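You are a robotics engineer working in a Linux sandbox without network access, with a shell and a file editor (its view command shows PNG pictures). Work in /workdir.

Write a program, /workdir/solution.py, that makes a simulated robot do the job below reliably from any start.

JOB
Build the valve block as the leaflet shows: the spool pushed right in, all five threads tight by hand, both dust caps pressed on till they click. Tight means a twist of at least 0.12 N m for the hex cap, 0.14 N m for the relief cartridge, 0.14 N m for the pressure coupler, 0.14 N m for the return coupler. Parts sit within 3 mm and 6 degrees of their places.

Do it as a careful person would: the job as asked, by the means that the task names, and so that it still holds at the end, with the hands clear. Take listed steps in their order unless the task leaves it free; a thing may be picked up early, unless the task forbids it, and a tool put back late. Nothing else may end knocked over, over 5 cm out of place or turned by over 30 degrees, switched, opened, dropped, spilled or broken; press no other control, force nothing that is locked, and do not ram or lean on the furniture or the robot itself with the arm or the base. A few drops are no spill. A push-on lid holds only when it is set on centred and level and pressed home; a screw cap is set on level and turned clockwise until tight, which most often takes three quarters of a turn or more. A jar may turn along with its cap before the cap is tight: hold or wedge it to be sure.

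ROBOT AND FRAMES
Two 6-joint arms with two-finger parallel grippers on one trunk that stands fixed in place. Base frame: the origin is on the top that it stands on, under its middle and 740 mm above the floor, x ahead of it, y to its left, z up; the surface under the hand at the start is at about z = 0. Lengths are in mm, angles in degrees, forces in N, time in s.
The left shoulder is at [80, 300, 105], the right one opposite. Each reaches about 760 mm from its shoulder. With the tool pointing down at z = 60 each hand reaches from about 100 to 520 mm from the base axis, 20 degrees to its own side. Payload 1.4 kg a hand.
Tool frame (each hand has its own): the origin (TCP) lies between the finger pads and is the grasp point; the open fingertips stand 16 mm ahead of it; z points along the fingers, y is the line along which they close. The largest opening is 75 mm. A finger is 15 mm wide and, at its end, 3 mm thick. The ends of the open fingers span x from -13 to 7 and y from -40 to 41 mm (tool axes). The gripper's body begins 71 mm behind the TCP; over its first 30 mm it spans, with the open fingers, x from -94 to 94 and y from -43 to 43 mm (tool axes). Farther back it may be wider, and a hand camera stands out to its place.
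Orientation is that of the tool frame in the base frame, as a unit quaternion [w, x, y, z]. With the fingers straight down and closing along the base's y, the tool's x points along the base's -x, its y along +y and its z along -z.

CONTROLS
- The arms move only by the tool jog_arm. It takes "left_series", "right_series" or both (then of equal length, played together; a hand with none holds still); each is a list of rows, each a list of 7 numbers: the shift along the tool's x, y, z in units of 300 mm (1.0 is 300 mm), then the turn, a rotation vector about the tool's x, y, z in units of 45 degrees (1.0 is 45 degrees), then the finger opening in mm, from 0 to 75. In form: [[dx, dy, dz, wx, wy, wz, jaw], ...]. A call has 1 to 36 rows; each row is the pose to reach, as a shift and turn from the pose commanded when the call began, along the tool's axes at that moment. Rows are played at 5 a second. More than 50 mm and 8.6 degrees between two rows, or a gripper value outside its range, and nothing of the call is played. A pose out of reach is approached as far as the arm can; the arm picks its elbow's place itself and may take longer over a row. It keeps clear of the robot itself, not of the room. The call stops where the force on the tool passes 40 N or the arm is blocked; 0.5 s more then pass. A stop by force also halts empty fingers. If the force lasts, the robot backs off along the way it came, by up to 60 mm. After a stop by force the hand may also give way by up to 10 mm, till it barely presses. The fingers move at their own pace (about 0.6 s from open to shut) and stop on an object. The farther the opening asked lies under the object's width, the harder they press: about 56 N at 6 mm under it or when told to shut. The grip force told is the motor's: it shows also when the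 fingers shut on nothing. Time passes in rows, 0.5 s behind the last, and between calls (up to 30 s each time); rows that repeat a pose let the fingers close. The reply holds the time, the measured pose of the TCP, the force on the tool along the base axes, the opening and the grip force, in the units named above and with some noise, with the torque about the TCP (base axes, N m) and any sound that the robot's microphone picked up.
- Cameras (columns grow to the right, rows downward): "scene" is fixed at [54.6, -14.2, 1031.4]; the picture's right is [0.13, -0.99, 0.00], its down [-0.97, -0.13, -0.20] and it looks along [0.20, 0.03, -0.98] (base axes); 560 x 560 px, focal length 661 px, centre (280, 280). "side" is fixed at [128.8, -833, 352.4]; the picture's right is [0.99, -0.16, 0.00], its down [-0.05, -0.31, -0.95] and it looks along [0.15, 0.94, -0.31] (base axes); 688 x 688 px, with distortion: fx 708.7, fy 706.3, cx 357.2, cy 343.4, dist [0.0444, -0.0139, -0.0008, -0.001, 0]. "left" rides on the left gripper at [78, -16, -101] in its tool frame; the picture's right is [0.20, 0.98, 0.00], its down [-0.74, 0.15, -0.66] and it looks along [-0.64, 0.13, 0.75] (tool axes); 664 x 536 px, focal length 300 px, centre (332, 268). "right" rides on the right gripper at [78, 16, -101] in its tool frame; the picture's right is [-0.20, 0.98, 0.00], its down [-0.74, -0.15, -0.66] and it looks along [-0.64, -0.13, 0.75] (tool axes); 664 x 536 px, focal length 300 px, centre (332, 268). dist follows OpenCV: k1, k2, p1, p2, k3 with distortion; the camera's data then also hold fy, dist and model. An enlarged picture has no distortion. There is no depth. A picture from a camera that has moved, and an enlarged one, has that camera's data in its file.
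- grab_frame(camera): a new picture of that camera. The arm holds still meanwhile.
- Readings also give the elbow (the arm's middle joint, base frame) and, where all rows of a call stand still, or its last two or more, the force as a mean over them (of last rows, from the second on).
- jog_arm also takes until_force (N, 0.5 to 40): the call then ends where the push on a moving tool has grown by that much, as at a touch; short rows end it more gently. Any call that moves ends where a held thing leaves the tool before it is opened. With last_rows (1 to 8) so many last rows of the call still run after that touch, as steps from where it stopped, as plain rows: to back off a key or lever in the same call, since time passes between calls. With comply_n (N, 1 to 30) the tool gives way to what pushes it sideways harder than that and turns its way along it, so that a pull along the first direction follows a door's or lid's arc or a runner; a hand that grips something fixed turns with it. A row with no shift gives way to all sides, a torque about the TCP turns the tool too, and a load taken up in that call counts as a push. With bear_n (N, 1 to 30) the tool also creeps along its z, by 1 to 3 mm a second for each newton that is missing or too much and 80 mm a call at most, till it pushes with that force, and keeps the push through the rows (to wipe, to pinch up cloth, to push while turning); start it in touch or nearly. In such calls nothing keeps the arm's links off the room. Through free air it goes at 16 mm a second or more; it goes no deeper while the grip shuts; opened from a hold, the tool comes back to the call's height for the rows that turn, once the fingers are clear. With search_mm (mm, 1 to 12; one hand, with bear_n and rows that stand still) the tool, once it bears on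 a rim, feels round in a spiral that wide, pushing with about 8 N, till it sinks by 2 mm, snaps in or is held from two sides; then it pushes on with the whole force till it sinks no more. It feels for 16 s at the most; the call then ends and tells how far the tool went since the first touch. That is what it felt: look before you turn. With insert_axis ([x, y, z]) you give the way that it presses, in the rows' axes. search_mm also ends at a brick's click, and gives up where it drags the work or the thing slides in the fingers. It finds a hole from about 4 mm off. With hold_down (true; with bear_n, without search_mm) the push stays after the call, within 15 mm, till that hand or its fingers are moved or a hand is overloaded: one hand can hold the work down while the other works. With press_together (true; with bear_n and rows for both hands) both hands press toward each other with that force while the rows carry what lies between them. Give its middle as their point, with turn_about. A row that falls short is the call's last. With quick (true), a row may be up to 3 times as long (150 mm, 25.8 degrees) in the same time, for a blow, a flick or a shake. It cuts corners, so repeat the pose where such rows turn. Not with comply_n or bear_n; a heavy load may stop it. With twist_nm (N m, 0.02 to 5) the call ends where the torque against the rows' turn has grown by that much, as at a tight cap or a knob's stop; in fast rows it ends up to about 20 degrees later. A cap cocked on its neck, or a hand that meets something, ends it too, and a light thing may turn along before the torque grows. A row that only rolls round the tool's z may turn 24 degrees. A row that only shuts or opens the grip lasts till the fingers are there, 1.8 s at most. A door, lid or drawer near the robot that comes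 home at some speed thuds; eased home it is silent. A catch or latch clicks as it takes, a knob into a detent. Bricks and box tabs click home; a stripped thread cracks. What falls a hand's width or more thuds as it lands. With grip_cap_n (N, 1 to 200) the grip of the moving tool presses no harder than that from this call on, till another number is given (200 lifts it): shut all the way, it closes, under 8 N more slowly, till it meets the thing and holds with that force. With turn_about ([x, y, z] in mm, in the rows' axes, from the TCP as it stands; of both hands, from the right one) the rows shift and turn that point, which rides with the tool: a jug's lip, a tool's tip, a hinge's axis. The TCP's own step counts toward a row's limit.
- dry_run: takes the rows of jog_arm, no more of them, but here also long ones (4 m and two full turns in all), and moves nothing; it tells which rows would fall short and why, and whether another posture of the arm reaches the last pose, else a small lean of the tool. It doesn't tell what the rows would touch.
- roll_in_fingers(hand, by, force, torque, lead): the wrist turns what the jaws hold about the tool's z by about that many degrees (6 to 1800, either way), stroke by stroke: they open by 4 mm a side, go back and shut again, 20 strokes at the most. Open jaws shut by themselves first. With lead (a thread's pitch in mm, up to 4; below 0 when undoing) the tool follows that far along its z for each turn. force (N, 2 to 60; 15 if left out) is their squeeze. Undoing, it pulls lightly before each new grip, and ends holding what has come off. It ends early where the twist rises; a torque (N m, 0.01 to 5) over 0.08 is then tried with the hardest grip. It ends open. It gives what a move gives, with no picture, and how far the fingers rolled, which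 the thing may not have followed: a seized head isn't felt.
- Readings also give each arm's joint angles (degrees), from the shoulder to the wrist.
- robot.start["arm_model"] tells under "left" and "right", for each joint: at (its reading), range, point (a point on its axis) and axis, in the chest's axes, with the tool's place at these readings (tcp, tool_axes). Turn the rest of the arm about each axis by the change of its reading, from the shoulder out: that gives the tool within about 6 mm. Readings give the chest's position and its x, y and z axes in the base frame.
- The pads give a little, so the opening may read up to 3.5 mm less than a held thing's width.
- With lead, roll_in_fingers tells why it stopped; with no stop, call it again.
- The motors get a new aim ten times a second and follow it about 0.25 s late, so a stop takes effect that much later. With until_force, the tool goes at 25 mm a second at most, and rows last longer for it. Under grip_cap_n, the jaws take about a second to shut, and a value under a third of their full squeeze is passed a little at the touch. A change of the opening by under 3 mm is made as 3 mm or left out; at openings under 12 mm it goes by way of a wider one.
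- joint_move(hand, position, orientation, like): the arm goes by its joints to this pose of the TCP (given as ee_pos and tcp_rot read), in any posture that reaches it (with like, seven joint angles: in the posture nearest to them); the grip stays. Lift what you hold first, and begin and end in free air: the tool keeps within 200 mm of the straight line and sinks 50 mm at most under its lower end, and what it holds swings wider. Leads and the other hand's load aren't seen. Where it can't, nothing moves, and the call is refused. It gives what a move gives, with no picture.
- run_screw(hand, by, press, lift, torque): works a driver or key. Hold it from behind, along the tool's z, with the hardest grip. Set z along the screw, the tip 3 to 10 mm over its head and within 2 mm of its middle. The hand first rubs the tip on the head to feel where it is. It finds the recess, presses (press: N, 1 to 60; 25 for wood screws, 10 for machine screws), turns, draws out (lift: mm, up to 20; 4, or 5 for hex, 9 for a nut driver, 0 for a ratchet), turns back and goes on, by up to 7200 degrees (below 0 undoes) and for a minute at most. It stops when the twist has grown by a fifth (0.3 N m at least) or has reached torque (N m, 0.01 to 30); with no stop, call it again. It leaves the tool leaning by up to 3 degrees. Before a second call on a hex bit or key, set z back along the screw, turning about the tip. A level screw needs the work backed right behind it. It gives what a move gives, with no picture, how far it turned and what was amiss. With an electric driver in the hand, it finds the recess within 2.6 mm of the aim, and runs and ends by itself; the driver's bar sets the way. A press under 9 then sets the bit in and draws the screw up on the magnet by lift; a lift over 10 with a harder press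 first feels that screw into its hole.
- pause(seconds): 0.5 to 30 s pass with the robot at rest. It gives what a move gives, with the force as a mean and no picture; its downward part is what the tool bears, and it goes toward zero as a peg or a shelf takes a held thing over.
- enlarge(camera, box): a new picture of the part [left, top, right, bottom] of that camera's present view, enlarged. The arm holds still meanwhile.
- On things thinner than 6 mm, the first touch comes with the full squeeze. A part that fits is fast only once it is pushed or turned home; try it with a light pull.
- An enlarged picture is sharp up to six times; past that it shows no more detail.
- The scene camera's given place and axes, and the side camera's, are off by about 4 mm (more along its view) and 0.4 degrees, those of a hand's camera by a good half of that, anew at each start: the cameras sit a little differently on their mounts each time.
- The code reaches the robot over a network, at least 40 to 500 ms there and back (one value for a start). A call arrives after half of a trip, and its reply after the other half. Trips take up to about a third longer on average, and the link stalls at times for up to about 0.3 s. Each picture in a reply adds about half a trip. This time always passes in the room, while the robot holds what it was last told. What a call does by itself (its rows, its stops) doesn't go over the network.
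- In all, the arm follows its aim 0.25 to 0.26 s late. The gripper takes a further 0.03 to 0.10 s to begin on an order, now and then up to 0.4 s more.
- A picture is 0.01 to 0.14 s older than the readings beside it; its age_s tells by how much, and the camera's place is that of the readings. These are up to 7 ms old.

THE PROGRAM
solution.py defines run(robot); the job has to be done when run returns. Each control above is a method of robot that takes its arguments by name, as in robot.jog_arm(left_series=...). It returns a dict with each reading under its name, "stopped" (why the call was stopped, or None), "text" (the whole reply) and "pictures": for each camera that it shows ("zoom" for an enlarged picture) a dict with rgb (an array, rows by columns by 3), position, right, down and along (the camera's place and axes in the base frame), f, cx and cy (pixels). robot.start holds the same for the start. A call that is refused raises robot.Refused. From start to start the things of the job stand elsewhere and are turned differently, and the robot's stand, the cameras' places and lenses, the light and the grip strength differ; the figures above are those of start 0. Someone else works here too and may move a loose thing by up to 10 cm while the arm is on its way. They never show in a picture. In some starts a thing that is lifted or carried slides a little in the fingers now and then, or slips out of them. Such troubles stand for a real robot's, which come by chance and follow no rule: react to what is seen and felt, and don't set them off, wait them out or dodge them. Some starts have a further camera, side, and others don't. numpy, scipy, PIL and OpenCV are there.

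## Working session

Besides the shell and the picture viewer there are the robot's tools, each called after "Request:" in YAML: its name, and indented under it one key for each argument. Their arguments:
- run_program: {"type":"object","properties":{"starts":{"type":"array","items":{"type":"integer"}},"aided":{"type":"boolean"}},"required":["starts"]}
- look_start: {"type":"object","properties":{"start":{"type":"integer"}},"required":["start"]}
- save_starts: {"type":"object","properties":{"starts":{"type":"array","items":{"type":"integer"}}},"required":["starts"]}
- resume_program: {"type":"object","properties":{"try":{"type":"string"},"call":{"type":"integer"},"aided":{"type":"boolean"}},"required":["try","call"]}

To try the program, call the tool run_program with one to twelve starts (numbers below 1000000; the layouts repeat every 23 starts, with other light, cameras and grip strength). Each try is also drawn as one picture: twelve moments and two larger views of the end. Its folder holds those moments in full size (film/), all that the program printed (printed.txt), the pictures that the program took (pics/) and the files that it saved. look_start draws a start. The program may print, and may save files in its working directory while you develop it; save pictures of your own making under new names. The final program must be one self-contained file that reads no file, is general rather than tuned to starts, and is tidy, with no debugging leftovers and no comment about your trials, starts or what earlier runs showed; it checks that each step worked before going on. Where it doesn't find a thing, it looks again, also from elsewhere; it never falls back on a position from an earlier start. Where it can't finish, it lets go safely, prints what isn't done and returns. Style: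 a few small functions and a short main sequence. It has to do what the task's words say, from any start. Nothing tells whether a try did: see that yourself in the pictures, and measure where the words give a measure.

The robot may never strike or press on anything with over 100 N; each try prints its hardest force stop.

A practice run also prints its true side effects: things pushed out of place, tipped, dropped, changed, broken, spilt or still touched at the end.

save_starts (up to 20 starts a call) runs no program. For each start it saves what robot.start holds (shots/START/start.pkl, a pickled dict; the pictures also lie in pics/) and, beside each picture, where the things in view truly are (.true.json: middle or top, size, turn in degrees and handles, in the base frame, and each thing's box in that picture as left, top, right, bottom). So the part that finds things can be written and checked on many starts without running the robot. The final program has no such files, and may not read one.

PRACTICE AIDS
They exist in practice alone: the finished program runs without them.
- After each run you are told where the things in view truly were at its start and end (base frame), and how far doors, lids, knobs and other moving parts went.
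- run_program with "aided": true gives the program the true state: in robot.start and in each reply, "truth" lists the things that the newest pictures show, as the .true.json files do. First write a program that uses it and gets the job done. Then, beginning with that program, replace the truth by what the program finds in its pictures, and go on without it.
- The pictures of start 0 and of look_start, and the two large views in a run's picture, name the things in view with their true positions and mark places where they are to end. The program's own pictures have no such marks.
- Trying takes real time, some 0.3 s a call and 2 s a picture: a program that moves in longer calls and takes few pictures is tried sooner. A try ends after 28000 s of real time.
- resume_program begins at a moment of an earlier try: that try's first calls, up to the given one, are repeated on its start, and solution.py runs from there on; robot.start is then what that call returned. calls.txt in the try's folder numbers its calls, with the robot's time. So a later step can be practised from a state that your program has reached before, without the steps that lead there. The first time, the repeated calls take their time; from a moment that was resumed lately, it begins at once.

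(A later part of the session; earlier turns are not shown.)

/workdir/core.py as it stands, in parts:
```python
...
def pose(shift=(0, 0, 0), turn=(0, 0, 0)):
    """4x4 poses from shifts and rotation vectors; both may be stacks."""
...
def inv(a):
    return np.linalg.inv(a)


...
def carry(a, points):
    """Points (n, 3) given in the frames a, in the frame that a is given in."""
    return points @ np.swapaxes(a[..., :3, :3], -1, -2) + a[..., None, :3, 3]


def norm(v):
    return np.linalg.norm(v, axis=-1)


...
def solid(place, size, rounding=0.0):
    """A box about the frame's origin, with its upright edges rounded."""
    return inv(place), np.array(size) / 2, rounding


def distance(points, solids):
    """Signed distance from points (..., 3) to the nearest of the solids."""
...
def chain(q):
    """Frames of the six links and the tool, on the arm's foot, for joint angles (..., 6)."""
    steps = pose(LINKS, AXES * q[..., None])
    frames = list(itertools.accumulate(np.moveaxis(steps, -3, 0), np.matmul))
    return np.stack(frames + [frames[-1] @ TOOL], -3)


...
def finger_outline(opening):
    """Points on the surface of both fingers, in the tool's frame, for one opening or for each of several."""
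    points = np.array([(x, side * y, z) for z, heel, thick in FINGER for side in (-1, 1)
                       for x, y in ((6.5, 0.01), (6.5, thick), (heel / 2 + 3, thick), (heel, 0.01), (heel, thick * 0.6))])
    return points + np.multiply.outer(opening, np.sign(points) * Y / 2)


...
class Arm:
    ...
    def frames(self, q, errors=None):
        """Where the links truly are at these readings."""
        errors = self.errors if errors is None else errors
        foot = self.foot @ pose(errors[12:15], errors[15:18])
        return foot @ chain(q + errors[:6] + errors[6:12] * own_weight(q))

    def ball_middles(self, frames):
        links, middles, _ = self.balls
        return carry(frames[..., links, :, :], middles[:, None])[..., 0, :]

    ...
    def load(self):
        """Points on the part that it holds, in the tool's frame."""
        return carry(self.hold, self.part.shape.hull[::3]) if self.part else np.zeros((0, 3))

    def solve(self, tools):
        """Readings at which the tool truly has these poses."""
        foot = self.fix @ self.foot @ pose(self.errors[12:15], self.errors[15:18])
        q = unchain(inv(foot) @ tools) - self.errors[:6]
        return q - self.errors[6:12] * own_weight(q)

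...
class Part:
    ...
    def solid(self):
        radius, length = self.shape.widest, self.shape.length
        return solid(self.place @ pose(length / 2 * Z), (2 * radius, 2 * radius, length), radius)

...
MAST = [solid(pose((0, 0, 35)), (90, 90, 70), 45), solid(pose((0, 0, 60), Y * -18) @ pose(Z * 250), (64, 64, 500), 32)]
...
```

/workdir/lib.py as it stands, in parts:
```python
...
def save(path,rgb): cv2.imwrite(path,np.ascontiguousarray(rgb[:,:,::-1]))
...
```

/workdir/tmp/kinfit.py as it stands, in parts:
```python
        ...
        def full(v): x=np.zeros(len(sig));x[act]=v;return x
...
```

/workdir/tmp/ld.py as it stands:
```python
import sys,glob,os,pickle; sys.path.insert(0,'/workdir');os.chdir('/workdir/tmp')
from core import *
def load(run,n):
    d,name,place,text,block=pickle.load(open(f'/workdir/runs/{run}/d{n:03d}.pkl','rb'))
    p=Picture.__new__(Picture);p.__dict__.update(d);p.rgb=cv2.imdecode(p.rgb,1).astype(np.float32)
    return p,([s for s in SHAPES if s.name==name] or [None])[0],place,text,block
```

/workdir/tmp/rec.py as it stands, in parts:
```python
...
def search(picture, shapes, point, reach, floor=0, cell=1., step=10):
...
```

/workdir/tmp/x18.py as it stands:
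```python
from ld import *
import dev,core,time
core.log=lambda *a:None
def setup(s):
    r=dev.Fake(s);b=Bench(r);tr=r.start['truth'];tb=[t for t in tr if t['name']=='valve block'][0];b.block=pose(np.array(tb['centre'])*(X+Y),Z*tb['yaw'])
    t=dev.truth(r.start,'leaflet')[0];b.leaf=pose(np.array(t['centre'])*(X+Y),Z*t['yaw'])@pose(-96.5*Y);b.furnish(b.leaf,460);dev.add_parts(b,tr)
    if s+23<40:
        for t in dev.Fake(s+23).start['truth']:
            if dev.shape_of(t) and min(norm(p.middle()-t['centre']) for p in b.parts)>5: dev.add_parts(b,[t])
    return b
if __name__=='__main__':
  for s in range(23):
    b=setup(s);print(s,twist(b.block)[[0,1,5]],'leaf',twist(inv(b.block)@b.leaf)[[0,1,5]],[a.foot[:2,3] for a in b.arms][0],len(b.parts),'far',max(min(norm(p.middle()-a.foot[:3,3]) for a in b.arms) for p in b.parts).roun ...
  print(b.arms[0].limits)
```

Request:
run_program:
  starts: [127,123,124,125]
  aided: true

```text
start 127: the program ran to its end; ended at 226 s after 509 calls; force stops 0; side effects: none; picture: runs/021_start127/film.png
truly, at the start (base frame, mm): poppet middle [335.0, 387.0, 9.0], turned 172.0 degrees; poppet spring middle [314.0, 430.0, 8.0], turned -158.0 degrees; poppet middle [172.0, 253.0, 9.0], turned -41.0 degrees; poppet spring middle [337.0, 308.0, 8.0], turned 114.0 degrees; control spool middle [225.0, -218.0, 23.0], turned 180.0 degrees; hex cap middle [411.0, 166.0, 10.0], turned 103.0 degrees; hex cap middle [428.0, 112.0, 10.0], turned -52.0 degrees; relief cartridge middle [80.0, -122.0, 13.0], turned 22.0 degrees; pressure coupler middle [79.0, -37.0, 12.0], turned -7.0 degrees; return coupler middle [136.0, -4.0, 14.0], turned 171.0 degrees; dust cap middle [147.0, 420.0, 9.0], turned 98.0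 degrees; dust cap middle [385.0, 320.0, 11.0], turned -125.0 degrees; valve block middle [275.0, 30.0, 34.0], turned -90.0 degrees; leaflet middle [573.0, 19.0, 133.0], turned -89.0 degrees; seal box middle [703.0, 445.0, 30.0], turned -100.0 degrees; carton middle [695.0, -480.0, 55.0], turned -89.0 degrees
truly, at the end (base frame, mm): poppet middle [335.0, 387.0, 9.0], turned 172.0 degrees; poppet spring middle [314.0, 430.0, 8.0], turned -158.0 degrees; poppet middle [172.0, 253.0, 9.0], turned -41.0 degrees; poppet spring middle [337.0, 308.0, 8.0], turned 114.0 degrees; control spool middle [225.0, -218.0, 23.0], turned 180.0 degrees; hex cap middle [411.0, 166.0, 10.0], turned 103.0 degrees; hex cap middle [428.0, 112.0, 10.0], turned -52.0 degrees; relief cartridge middle [80.0, -122.0, 13.0], turned 22.0 degrees; pressure coupler middle [79.0, -37.0, 12.0], turned -7.0 degrees; return coupler middle [136.0, -4.0, 14.0], turned 171.0 degrees; dust cap middle [147.0, 420.0, 9.0], turned 98.0 degrees; dust cap middle [385.0, 320.0, 11.0], turned -125.0 degrees; valve block middle [275.0, 30.0, 34.0], turned -90.0 degrees

start 123: the program ran to its end; ended at 75 s after 509 calls; force stops 0; side effects: none; picture: runs/021_start123/film.png
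truly, at the start (base frame, mm): poppet middle [374.0, 251.0, 9.0], turned -174.0 degrees; poppet spring middle [184.0, -29.0, 8.0], turned -178.0 degrees; poppet middle [360.0, -70.0, 9.0], turned 36.0 degrees; poppet spring middle [295.0, -186.0, 8.0], turned -103.0 degrees; control spool middle [225.0, -318.0, 23.0], turned 180.0 degrees; hex cap middle [430.0, 202.0, 10.0], turned -106.0 degrees; hex cap middle [384.0, -6.0, 10.0], turned 116.0 degrees; relief cartridge middle [148.0, 59.0, 13.0], turned 126.0 degrees; pressure coupler middle [152.0, -209.0, 12.0], turned 44.0 degrees; return coupler middle [278.0, -368.0, 14.0], turned -177.0 degrees; dust cap middle [215.0, 272.0, 9.0], turned 24.0 degrees; dust cap middle [407.0, 303.0, 11.0], turned 80.0 degrees; leaflet middle [556.0, -138.0, 133.0], turned -79.0 degrees; valve block middle [275.0, -70.0, 34.0], turned -90.0 degrees; seal box middle [703.0, 345.0, 30.0], turned -100.0 degrees; seal box middle [695.0, 480.0, 30.0], turned -94.0 degrees
truly, at the end (base frame, mm): poppet middle [374.0, 251.0, 9.0], turned -174.0 degrees; poppet spring middle [184.0, -29.0, 8.0], turned -178.0 degrees; poppet middle [360.0, -70.0, 9.0], turned 36.0 degrees; poppet spring middle [295.0, -186.0, 8.0], turned -103.0 degrees; control spool middle [225.0, -318.0, 23.0], turned 180.0 degrees; hex cap middle [430.0, 202.0, 10.0], turned -106.0 degrees; hex cap middle [384.0, -6.0, 10.0], turned 116.0 degrees; relief cartridge middle [148.0, 59.0, 13.0], turned 126.0 degrees; pressure coupler middle [152.0, -209.0, 12.0], turned 44.0 degrees; return coupler middle [278.0, -368.0, 14.0], turned -177.0 degrees; dust cap middle [215.0, 272.0, 9.0], turned 24.0 degrees; dust cap middle [407.0, 303.0, 11.0], turned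 80.0 degrees; valve block middle [275.0, -70.0, 34.0], turned -90.0 degrees

start 124: the program ran to its end; ended at 121 s after 509 calls; force stops 0; side effects: none; picture: runs/021_start124/film.png
truly, at the start (base frame, mm): poppet middle [172.0, 217.0, 9.0], turned 157.0 degrees; poppet spring middle [364.0, -70.0, 8.0], turned -88.0 degrees; poppet middle [213.0, 43.0, 9.0], turned 82.0 degrees; poppet spring middle [156.0, 153.0, 8.0], turned -32.0 degrees; control spool middle [225.0, -318.0, 23.0], turned 180.0 degrees; hex cap middle [420.0, 156.0, 10.0], turned 16.0 degrees; hex cap middle [384.0, 57.0, 10.0], turned -5.0 degrees; relief cartridge middle [259.0, 49.0, 13.0], turned -70.0 degrees; pressure coupler middle [159.0, -107.0, 12.0], turned -101.0 degrees; return coupler middle [292.0, -428.0, 14.0], turned -85.0 degrees; dust cap middle [192.0, 294.0, 9.0], turned -108.0 degrees; dust cap middle [271.0, 318.0, 11.0], turned -180.0 degrees; valve block middle [275.0, -70.0, 34.0], turned -90.0 degrees; seal box middle [703.0, 345.0, 30.0], turned -100.0 degrees; leaflet middle [600.0, -21.0, 133.0], turned -91.0 degrees; seal box middle [695.0, 480.0, 30.0], turned -94.0 degrees
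truly, at the end (base frame, mm): poppet middle [172.0, 217.0, 9.0], turned 157.0 degrees; poppet spring middle [364.0, -70.0, 8.0], turned -88.0 degrees; poppet middle [213.0, 43.0, 9.0], turned 82.0 degrees; poppet spring middle [156.0, 153.0, 8.0], turned -32.0 degrees; control spool middle [225.0, -318.0, 23.0], turned 180.0 degrees; hex cap middle [420.0, 156.0, 10.0], turned 16.0 degrees; hex cap middle [384.0, 57.0, 10.0], turned -5.0 degrees; relief cartridge middle [259.0, 49.0, 13.0], turned -70.0 degrees; pressure coupler middle [159.0, -107.0, 12.0], turned -101.0 degrees; return coupler middle [292.0, -428.0, 14.0], turned -85.0 degrees; dust cap middle [192.0, 294.0, 9.0], turned -108.0 degrees; dust cap middle [271.0, 318.0, 11.0], turned -180.0 degrees; valve block middle [275.0, -70.0, 34.0], turned -90.0 degrees

start 125: the program ran to its end; ended at 88 s after 509 calls; force stops 0; side effects: none; picture: runs/021_start125/film.png
truly, at the start (base frame, mm): poppet middle [282.0, 148.0, 7.0], turned -146.0 degrees; poppet spring middle [145.0, 286.0, 8.0], turned 23.0 degrees; poppet middle [263.0, 387.0, 9.0], turned 28.0 degrees; poppet spring middle [392.0, 231.0, 8.0], turned 9.0 degrees; control spool middle [225.0, -218.0, 23.0], turned 180.0 degrees; hex cap middle [325.0, 252.0, 18.0], turned -90.0 degrees; hex cap middle [388.0, 129.0, 10.0], turned 75.0 degrees; relief cartridge middle [155.0, -123.0, 13.0], turned 97.0 degrees; pressure coupler middle [439.0, -213.0, 12.0], turned -36.0 degrees; return coupler middle [178.0, -370.0, 14.0], turned -20.0 degrees; dust cap middle [154.0, 327.0, 9.0], turned -135.0 degrees; dust cap middle [359.0, 294.0, 11.0], turned 175.0 degrees; leaflet middle [550.0, 99.0, 133.0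], turned -80.0 degrees; valve block middle [275.0, 30.0, 34.0], turned -90.0 degrees; seal box middle [703.0, 445.0, 30.0], turned -100.0 degrees; carton middle [695.0, -480.0, 55.0], turned -89.0 degrees
truly, at the end (base frame, mm): poppet middle [282.0, 148.0, 7.0], turned -146.0 degrees; poppet spring middle [145.0, 286.0, 8.0], turned 23.0 degrees; poppet middle [263.0, 387.0, 9.0], turned 28.0 degrees; poppet spring middle [392.0, 231.0, 8.0], turned 9.0 degrees; control spool middle [225.0, -218.0, 23.0], turned 180.0 degrees; hex cap middle [325.0, 252.0, 18.0], turned -90.0 degrees; hex cap middle [388.0, 129.0, 10.0], turned 75.0 degrees; relief cartridge middle [155.0, -123.0, 13.0], turned 97.0 degrees; pressure coupler middle [439.0, -213.0, 12.0], turned -36.0 degrees; return coupler middle [178.0, -370.0, 14.0], turned -20.0 degrees; dust cap middle [154.0, 327.0, 9.0], turned -135.0 degrees; dust cap middle [359.0, 294.0, 11.0], turned 175.0 degrees; valve block middle [275.0, 30.0, 34.0], turned -90.0 degrees; leaflet middle [550.0, 99.0, 133.0], turned -80.0 degrees
```

```bash
cd /workdir && tmp/L 021_start127 900 | tail -8
```

```text
374/9 500 214.9
379/9 {'stopped': None, 'time': 220.6, 'right_ee_pos': [66.4, 21.2, 138.8], 'right_tcp_rot': [0.35, -0.586, 0.651, 0.331], 'right_force': [0.5, 2.3, 2.2], 'right_ft_torque': [-0.05, -0.03, 0.02], 'right_opening': 75.0, 'right_finger_force': 0.0, 'right_joint angles': [90.5, -29.0, 0.0, 139.9, 11.6, 94.3, 4.2], 'right_elbow': [60.9, -407.9, 336.0], "right joints allow a turn about the tool's z of": [120.0, -20.0], 'chest position': [0.1, -0.1, 105.0], 'chest axes': [[1.0, 0.0, 0.0], [0.0, 1.0, 0.0], [0.0, 0.0, 1.0]]}
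381/9 {'stopped': None, 'time': 222.9, 'right_ee_pos': [66.5, 10.1, 114.4], 'right_tcp_rot': [0.337, -0.594, 0.659, 0.314], 'right_force': [0.3, -0.8, -0.7], 'right_ft_torque': [0.05, 0.05, 0.02], 'right_opening': 75.0, 'right_finger_force': 0.1, 'right_joint angles': [90.7, -29.2, 0.0, 143.6, 10.8, 94.6, 4.3], 'right_elbow': [61.0, -409.1, 336.1], 'right hand out of reach, approached as far as the arm can': "row 7 (row 7: the arm would meet the robot's body; short by 4.0 mm and 1.0 degrees)", "right joints allow a turn about the tool's z of": [120.0, 0.0], 'chest position': [0.1, -0.1, 105.0], 'chest axes': [[1.0, 0.0, 0.0], [0.0, 1.0, 0.0], [0.0, 0.0, 1.0]]}
381/9 !! lag [90.9 -28.1 155.6 10.9 4.5 4.2] [90.7 -29.1 143.6 10.8 4.6 4.3] [0. 0. 0. 0. 0. 0.]
382/9 !! short [90.9 -28.1 155.6 10.9 4.5 4.2] [90.7 -29.1 143.6 10.8 4.6 4.3] [0. 0. 0. 0. 0. 0.] time: 224.8|left_ee_pos: [262.9, 303.7, 336.5]|left_tcp_rot: [0.379, 0.0, 0.925, 0.004]|left_force: [0.2, -0.1, -0.2]|left_mean force: [0.19, 0.43, 0.15]|left_ft_torque: [-0.01, 0.0, -0.03]|left_opening: 75.0|left_finger_force: 0.0|left_joint angles: [-1.2, -25.5, 0.0, 78.6, 82.4, 89.5, -1.0]|left_e
384/9 setback the right arm was stopped: it fell short
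```

```bash
cd /workdir/tmp && cat > x21.py <<'EOF'
from x18 import *
import re,glob,pickle,collections
b=setup(0);arms={a.name:a for a in b.arms}
D=[d for f in glob.glob('/workdir/runs/021_*/dry.pkl') for d in pickle.load(open(f,'rb'))]
free=[];hit=[];why=collections.Counter()
for name,op,path,txt in D:
    if txt is None: free.append((name,op,path[-1]));why['none']+=1;continue
    m=re.search(r'\(row (\d+): ([^;]*);',txt);k=int(m[1])-1;why[m[2],k>=8]+=1
    if 'body' in m[2] or 'itself' in m[2]:
        hit.append((name,op,path[k],k,m[2]))
        if k: free.append((name,op,path[k-1]))
def pairs(name,op,q):
    arm=arms[name];frames=arm.foot@chain(q);fingers=carry(frames[6],finger_outline(op));links,_,radii=arm.balls
    balls=arm.ball_middles(frames);n=len(balls)
    groups={'fing':(fingers,0*fingers[:,0]),'body':(balls[:16],radii[:16]),'neck':(balls[16:19],radii[16:19]),'cam':(balls[19:22],radii[19:22]),'wrist':(balls[22:25],radii[22:25]),'fore':(balls[25:30],radii[25:30])}
    out={}
    for g,(p,r) in groups.items():
        out[g,'mastbase']=(distance(p,MAST[:1])-r).min();out[g,'mast']=(distance(p,MAST[1:])-r).min()
        if g!='fore':
            out[g,'upper']=(norm(p[:,None]-balls[30:35])-r[:,None]-radii[30:35]).min();out[g,'base']=(norm(p[:,None]-balls[35:])-r[:,None]-radii[35:]).min()
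            out[g,'plate']=(distance(p,[solid(arm.foot,(72,200,20))])-r).min()
    return out
if __name__=='__main__':
    print(why)
    H=[pairs(*h[:3]) for h in hit if h[3]>=9];F=[pairs(*f) for f in free];keys=list(H[0]);H=np.array([list(h.values()) for h in H]);F=np.array([list(f.values()) for f in F])
    for j,k in enumerate(keys):
        m=H.argmin(1)==j
        print(k,m.sum(),'hit q',np.quantile(H[m,j],[.05,.25,.5,.75,.95,1]) if m.any() else '','free min',np.quantile(F[:,j],[0,.002,.01,.03]))
EOF
python3 x21.py
```

```text
Counter({'none': 916, ("the arm would meet the robot's body", True): 726, ("the arm would meet the robot's body", False): 206, ('joint 4 at its end (1 is at the shoulder)', False): 70, ('joint 6 at its end (1 is at the shoulder)', False): 37, ('the arm would meet the other arm', False): 28, ('joint 4, 6 at its end (1 is at the shoulder)', False): 5, ('the arm would meet the other arm', True): 4, ('joint 4 at its end (1 is at the shoulder)', True): 3, ('joint 6 at its end (1 is at the shoulder)', True): 3, ('joint 4, 6 at its end (1 is at the shoulder)', True): 1, ('joint 1 at its end (1 is at the shoulder)', False): 1})
('fing', 'mastbase') 46 hit q [-3.03  0.66  5.68 11.2  25.68 28.6 ] free min [-8.06 -2.45  1.9   7.46]
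('fing', 'mast') 19 hit q [-6.87 -4.73  1.89  6.65 10.83 12.11] free min [-17.63  -7.66  -3.41   3.9 ]
('fing', 'upper') 0 hit q  free min [12.66 16.24 23.46 34.15]
('fing', 'base') 94 hit q [ 2.49  4.41  6.38 13.98 29.25 55.56] free min [0.44 3.79 5.1  7.28]
('fing', 'plate') 56 hit q [ 2.19 14.2  21.63 28.18 36.99 45.72] free min [-3.02  5.14 15.01 23.51]
('body', 'mastbase') 17 hit q [ 1.5   5.27 11.41 17.48 39.6  42.97] free min [-2.3   1.55  8.37 16.68]
('body', 'mast') 33 hit q [-2.5   3.53  8.71 11.91 33.36 54.26] free min [-15.58 -10.54  -4.78   3.45]
('body', 'upper') 3 hit q [18.48 18.89 19.4  19.44 19.47 19.47] free min [ 0.66 15.46 20.71 28.05]
('body', 'base') 218 hit q [ 4.27  9.03 12.41 18.52 34.01 41.85] free min [-4.72 -0.04  5.88  9.05]
('body', 'plate') 2 hit q [22.41 26.1  30.71 35.32 39.01 39.93] free min [21.12 25.96 42.17 54.03]
('neck', 'mastbase') 0 hit q  free min [19.23 25.74 43.77 55.91]
('neck', 'mast') 2 hit q [-4.73 -4.46 -4.12 -3.77 -3.5  -3.43] free min [-2.81  1.88 16.87 32.04]
('neck', 'upper') 0 hit q  free min [24.64 38.81 44.83 52.88]
('neck', 'base') 14 hit q [ 0.28  5.88 13.92 25.95 34.69 36.45] free min [ 1.58  5.56 13.43 30.23]
('neck', 'plate') 0 hit q  free min [58.34 70.27 81.74 91.96]
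('cam', 'mastbase') 6 hit q [-2.36  5.98 28.21 32.45 38.75 40.41] free min [-4.72  3.07 20.14 50.38]
('cam', 'mast') 9 hit q [-10.46  -1.93  10.43  26.11  32.47  33.59] free min [-9.01 -6.6  -1.31  8.43]
('cam', 'upper') 83 hit q [-5.48 -1.8   3.65 11.02 25.44 36.07] free min [-7.9  -7.12 -4.42 -0.41]
('cam', 'base') 93 hit q [-2.47  0.44  2.68  6.43 23.29 39.49] free min [-4.47 -1.46  0.95  3.3 ]
('cam', 'plate') 5 hit q [-10.92   9.76  19.5   27.04  32.91  34.38] free min [-11.71  16.49  33.74  52.1 ]
('wrist', 'mastbase') 0 hit q  free min [ 9.02 25.8  52.14 80.09]
('wrist', 'mast') 15 hit q [-2.87  0.69 14.86 22.74 42.65 46.6 ] free min [-14.08  -5.97  -4.12   4.7 ]
('wrist', 'upper') 0 hit q  free min [24.52 26.51 32.94 52.96]
('wrist', 'base') 1 hit q [14.56 14.56 14.56 14.56 14.56 14.56] free min [ 1.52  6.06 21.61 49.21]
('wrist', 'plate') 0 hit q  free min [ 98.13 114.99 126.4  145.22]
('fore', 'mastbase') 0 hit q  free min [ 75.05  86.42 119.84 148.45]
('fore', 'mast') 5 hit q [-1.3   0.31 28.91 35.18 40.94 42.38] free min [-4.05 -3.08  6.55 26.49]
```

```bash
cd /workdir/tmp && cat > x22.py <<'EOF'
from x21 import *
keys=None
for op in (25,75):
  for use in (25,75):
    H=[pairs(h[0],use,h[2]) for h in hit if h[3]>=9 and h[1]==op];keys=list(H[0]);H=np.array([list(h.values()) for h in H])
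    for j,k in enumerate(keys):
        m=H.argmin(1)==j
        if k[0]=='fing' and m.sum()>3: print(op,use,k,m.sum(),np.quantile(H[m,j],[.05,.25,.5,.75,.95,1]))
for name in arms:
    H=[pairs(*h[:3]) for h in hit if h[3]>=9 and h[0]==name];H=np.array([list(h.values()) for h in H])
    for j,k in enumerate(keys):
        m=H.argmin(1)==j
        if m.sum()>9: print(name,k,m.sum(),np.quantile(H[m,j],[.05,.25,.5,.75,.95,1]))
EOF
python3 x22.py; python3 -c "import torch" ; python3 -c "import jax"; python3 -c "import matplotlib"
```

```text
25 25 ('fing', 'mastbase') 16 [-0.38  4.1  19.39 24.47 27.07 28.6 ]
25 25 ('fing', 'mast') 5 [-2.1   6.61  7.48 10.69 11.83 12.11]
25 25 ('fing', 'base') 10 [ 3.76  9.86 14.75 25.06 27.46 28.4 ]
25 25 ('fing', 'plate') 16 [12.74 23.97 28.3  33.43 42.55 45.72]
25 75 ('fing', 'mastbase') 32 [-6.65  0.61  2.48  5.25 24.46 38.4 ]
25 75 ('fing', 'mast') 21 [-9.56 -6.38 -2.72  4.02 45.56 50.64]
25 75 ('fing', 'base') 85 [ 1.91  4.06  7.45 12.87 28.96 42.03]
25 75 ('fing', 'plate') 26 [-2.93 15.06 20.07 25.31 34.1  35.9 ]
75 25 ('fing', 'mastbase') 15 [-2.6   9.06 16.89 25.13 29.17 29.47]
75 25 ('fing', 'base') 19 [-3.33  9.57 12.62 17.51 25.07 25.93]
75 25 ('fing', 'plate') 22 [ 4.58 28.14 33.81 37.69 46.39 46.53]
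75 75 ('fing', 'mastbase') 30 [-4.69 -0.48  4.49  6.96 10.95 25.94]
75 75 ('fing', 'mast') 14 [-7.33 -5.86 -1.37  3.85  7.92 10.19]
75 75 ('fing', 'base') 84 [ 2.51  4.14  6.13 12.88 29.58 55.56]
75 75 ('fing', 'plate') 40 [ 0.88 12.2  17.96 24.03 31.8  40.89]
left ('fing', 'mastbase') 24 [-3.12  1.38  4.56 16.75 24.88 25.94]
left ('fing', 'mast') 10 [-7.7  -6.08 -3.54  3.85  8.82 10.69]
left ('fing', 'base') 49 [ 2.51  4.05  6.17 13.04 28.44 43.56]
left ('fing', 'plate') 28 [ 3.6  13.85 21.01 26.71 39.07 45.72]
left ('body', 'mast') 18 [-2.77 -0.03  5.97 11.9  24.52 54.26]
left ('body', 'base') 105 [ 4.52  8.84 13.66 18.6  29.16 40.65]
left ('cam', 'upper') 37 [-6.39 -2.77  3.7  10.99 25.07 28.29]
left ('cam', 'base') 40 [-1.26  0.56  3.15  7.4  22.12 39.49]
right ('fing', 'mastbase') 22 [-1.75  0.48  6.39 10.   26.37 28.6 ]
right ('fing', 'base') 45 [ 2.62  4.64  7.37 15.82 28.89 55.56]
right ('fing', 'plate') 28 [ 2.95 14.2  21.63 28.18 32.88 41.49]
right ('body', 'mast') 15 [ 3.18  7.09  9.28 15.48 30.78 48.82]
right ('body', 'base') 113 [ 4.22  9.11 11.92 18.17 35.08 41.85]
right ('cam', 'upper') 46 [-3.61 -0.02  2.53 10.47 24.64 36.07]
right ('cam', 'base') 53 [-2.72  0.3   2.2   6.22 20.29 36.36]Traceback (most recent call last):
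  File "<string>", line 1, in <module>
    import torch
ModuleNotFoundError: No module named 'torch'
Traceback (most recent call last):
  File "<string>", line 1, in <module>
    import jax
ModuleNotFoundError: No module named 'jax'
Traceback (most recent call last):
  File "<string>", line 1, in <module>
    import matplotlib
ModuleNotFoundError: No module named 'matplotlib'
```

```bash
cd /workdir/tmp && cat > x23.py <<'EOF'
from x21 import *
P=[];Q=[]
def pts(name,q):
    arm=arms[name];frames=arm.foot@chain(q);f=carry(frames[...,6,:,:],finger_outline(75)).reshape(-1,3)
    return f*(1,arm.side,1)
for name,op,path,txt in D:
    k=36 if txt is None else int(re.search(r'\(row (\d+)',txt)[1])-1
    if k>8: P.append(pts(name,path[max(8,k-10):k]))
P=np.vstack(P);S=3
def plot(u,v,m,lab):
    im=np.full((600,750,3),255,np.uint8)
    for a in range(-120,130,20): cv2.line(im,(375+a*S,0),(375+a*S,600),(220,220,220) if a else (0,0,255),1)
    for a in range(0,200,20): cv2.line(im,(0,570-a*S),(750,570-a*S),(220,220,220),1)
    x,y=(375+u[m]*S).astype(int),(570-v[m]*S).astype(int);ok=(x>=0)&(x<749)&(y>=0)&(y<599)
    for dx in(0,1):
        for dy in (0,1): im[y[ok]+dy,x[ok]+dx]=0
    cv2.putText(im,lab,(5,25),0,.8,(255,0,0),2);return im
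F=P-(60,-300,0)
a=[plot(F[:,0],F[:,2],abs(F[:,1])<25,'foot x-z'),plot(F[:,1],F[:,2],abs(F[:,0])<25,'foot y-z')]
c=[plot(P[:,0],P[:,2],abs(P[:,1])<20,'mast x-z'),plot(P[:,1],P[:,2],abs(P[:,0]+0.2*P[:,2])<20,'mast y-z')]
cv2.imwrite('o.png',np.vstack([np.hstack(a),np.hstack(c)]))
EOF
python3 x23.py
```

```text
(no output)
```

View /workdir/tmp/o.png

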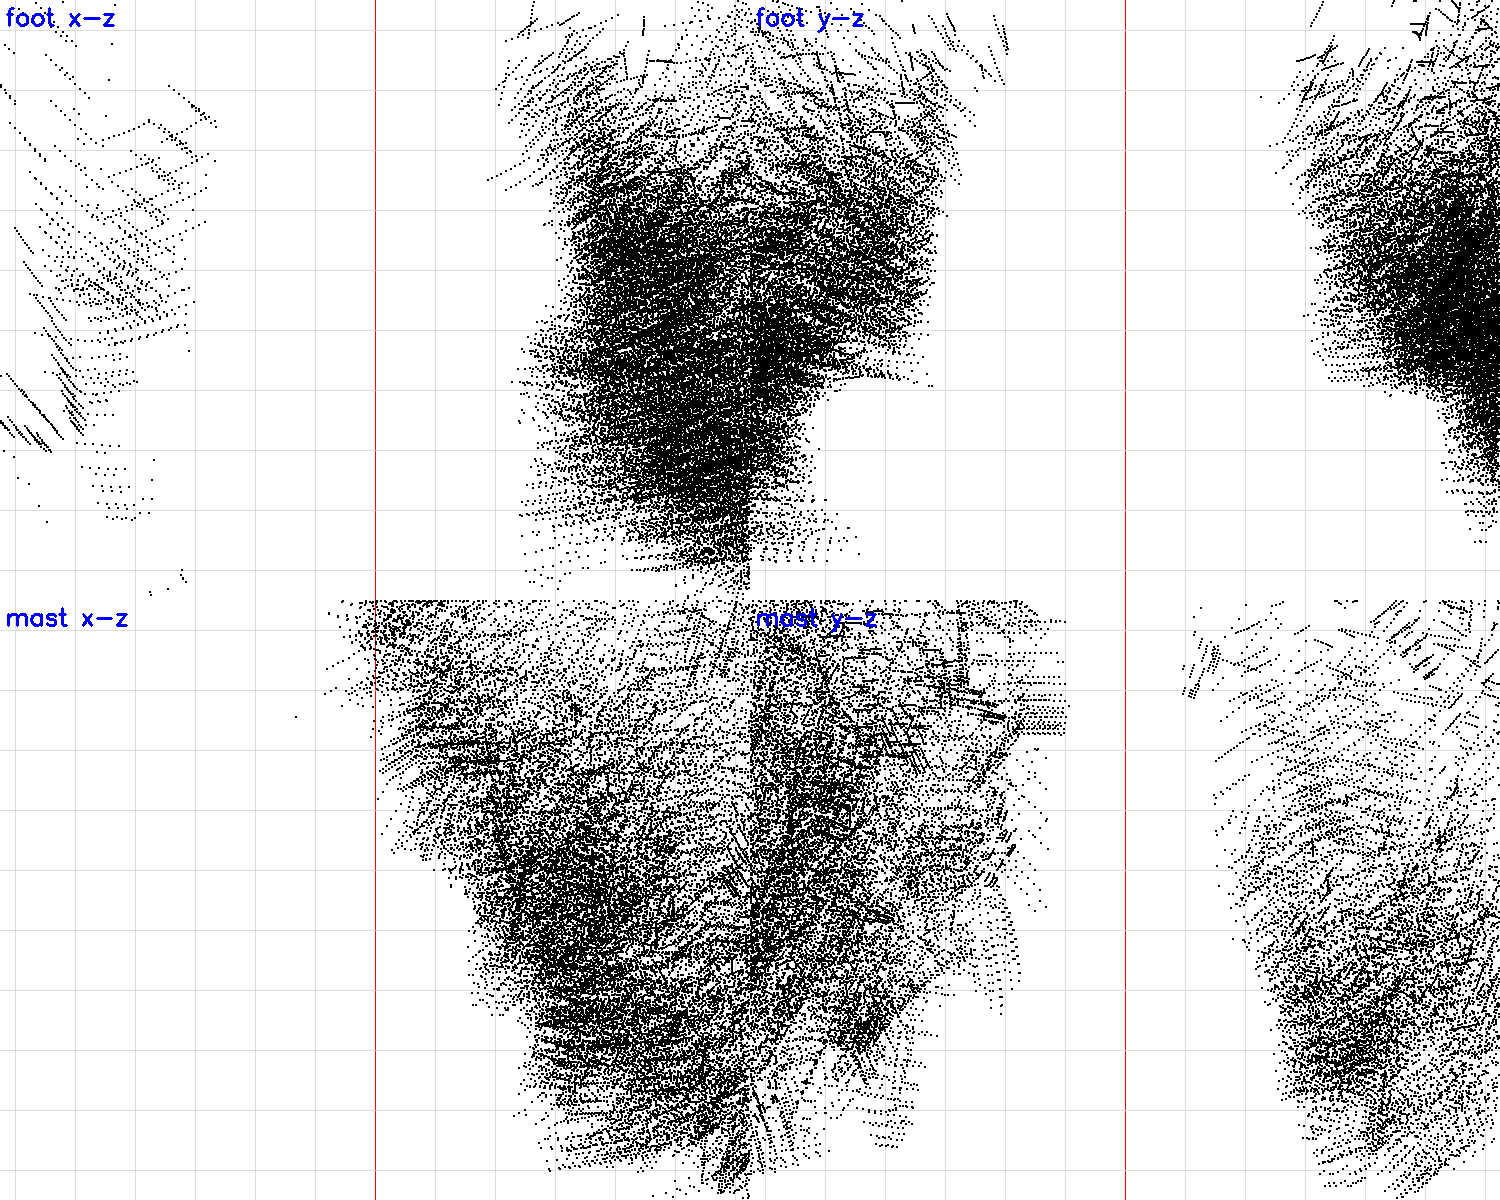

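```bash
cd /workdir/tmp && cat > x24.py <<'EOF'
from x21 import *
B=[];Fr=[]
for name,op,path,txt in D:
    if txt is None: Fr.append((name,path[-1]));continue
    m=re.search(r'\(row (\d+): ([^;]*); short by ([\d.]+)',txt);k=int(m[1])-1
    if 'body' in m[2] and k>=9: B.append((name,(path[k]+path[k-1])/2,float(m[3])))
def fr(L):
    q=np.array([l[1] for l in L]);return pose((60,-300,0))@chain(q)
FB,FF=fr(B),fr(Fr)
t=np.linspace(0,1,6);E=np.unique(np.array([np.roll((s,a,c),k) for s in t for a in(0,1) for c in(0,1) for k in range(3)]),axis=0)
hand=[(6,(-22,37,-20),(7,46,16)),(6,(-98,37,-70),(7,60,-20)),(6,(-100,-57,-90),(15,57,-56)),(6,(-77,-33,-190),(-11,33,-90)),(6,(70,0,-130),(106,36,-94)),(6,(0,0,-128),(70,20,-112)),(3,(-110,-40,30),(30,40,110))]
trunk=[('foot',(-44,-108,-50),(44,108,60)),(0,(-40,-40,50),(60,40,145)),(1,(-40,-40,-30),(40,40,300)),('w',(-50,-50,-50),(50,50,70)),('m',(-28,-28,0),(28,28,500))]
x0=np.array([[h[1],h[2]] for h in hand+trunk],float).ravel();x0=np.r_[x0,-18]
def gaps(x,F,full=False):
    bx=x[:-1].reshape(-1,2,3);out=[]
    for i,(l,_,_) in enumerate(hand):
        p=bx[i,0]+E*(bx[i,1]-bx[i,0])
        if i<2: p=np.vstack([p,p*(1,-1,1)])
        p=carry(F[:,l],p).astype(np.float32);row=[]
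        for j,(f,_,_) in enumerate(trunk):
            T=pose((60,-300,0)) if f=='foot' else np.eye(4) if f=='w' else pose((0,0,60),Y*x[-1]) if f=='m' else F[:,f]
            lo,hi=bx[len(hand)+j];d=np.abs(carry(inv(T).astype(np.float32),p)-((lo+hi)/2).astype(np.float32))-((hi-lo)/2).astype(np.float32)
            a,bb,c=d[...,0],d[...,1],d[...,2]
            row.append((np.sqrt(np.maximum(a,0)**2+np.maximum(bb,0)**2+np.maximum(c,0)**2)+np.minimum(np.maximum(np.maximum(a,bb),c),0)).min(1))
        out.append(row)
    out=np.array(out);return out if full else out.min((0,1))
if __name__=='__main__':
  FF=FF[gaps(x0,FF)<15];print(len(FB),len(FF),np.quantile([b[2] for b in B],[0,.1,.5,.9,1]))
  x=x0.copy();res=lambda x:np.r_[gaps(x,FB),np.minimum(gaps(x,FF),0)]
  for it in range(12):
    r=res(x);J=np.array([(res(x+.5*e)-r)/.5 for e in np.eye(len(x))]).T;w=1/(1+(r/(8 if it<4 else 3))**2)
    x=x-np.linalg.solve(J.T*w@J+(.5+.02)*np.eye(len(x)),J.T@(w*r)+.02*(x-x0));print(it,np.quantile(r[:len(FB)],[.02,.1,.25,.5,.75,.9,.98]),(r[len(FB):]<-2).sum(),flush=True)
  np.save('box.npy',x);print(x[:-1].reshape(-1,6).round(),x[-1]);g=gaps(x,FB,True).reshape(-1,len(FB));print(np.bincount(g.argmin(0),minlength=len(g)).reshape(len(hand),-1))
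EOF
time python3 x24.py
```

```text
721 615 [ 1.  3.  5.  6. 12.]
0 [-30.7  -18.17 -12.02  -6.86  -2.22  18.53 180.75] 410
1 [-23.24 -11.62  -6.54  -1.99   1.73  24.45 182.64] 231
2 [-18.06  -8.78  -3.95  -0.23   3.33  26.63 181.68] 150
3 [-15.81  -6.76  -3.24   0.56   4.2   30.   179.97] 113
4 [-14.74  -5.97  -2.86   0.63   4.45  32.35 175.68] 96
5 [-13.64  -5.63  -2.51   0.77   4.77  32.42 175.67] 83
6 [-12.56  -5.41  -2.3    0.72   4.64  32.92 175.59] 75
7 [-11.88  -5.3   -2.     0.7    4.83  33.54 174.87] 71
8 [-11.35  -5.3   -1.92   0.73   5.05  34.14 174.83] 70
9 [-11.02  -5.    -1.86   0.79   5.13  34.3  174.79] 70
10 [-10.58  -5.01  -1.72   0.79   5.08  34.08 174.94] 69
11 [-10.31  -4.94  -1.64   0.84   5.28  33.9  174.92] 63
[[ -24.   36.  -21.    6.   46.   12.]
 [ -85.   44.  -74.    8.   57.  -31.]
 [ -97.  -63.  -92.    8.   62.  -59.]
 [ -76.  -30. -194.  -16.   20.  -91.]
 [  58.   -6. -129.   97.   23. -110.]
 [  -4.  -11. -128.   67.   17. -117.]
 [ -95.  -38.   23.   37.   29.  104.]
 [ -31. -106.  -50.   34.  104.   60.]
 [ -40.  -22.   71.   50.   27.  143.]
 [ -38.  -21.  -22.   40.   24.  301.]
 [ -47.  -34.  -50.   41.   43.   67.]
 [   3.  -17.    4.   24.   13.  500.]] -18.483222523339123
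[[131   0  20  18   5]
 [ 62  10  60  19   6]
 [ 37  24 108   4   4]
 [  0   1   0   0   2]
 [ 30  30 108   3   3]
 [  0   4   6   0   1]
 [  0   0  20   1   4]]
real	1m42.163s
user	1m43.451s
sys	0m0.064s
```

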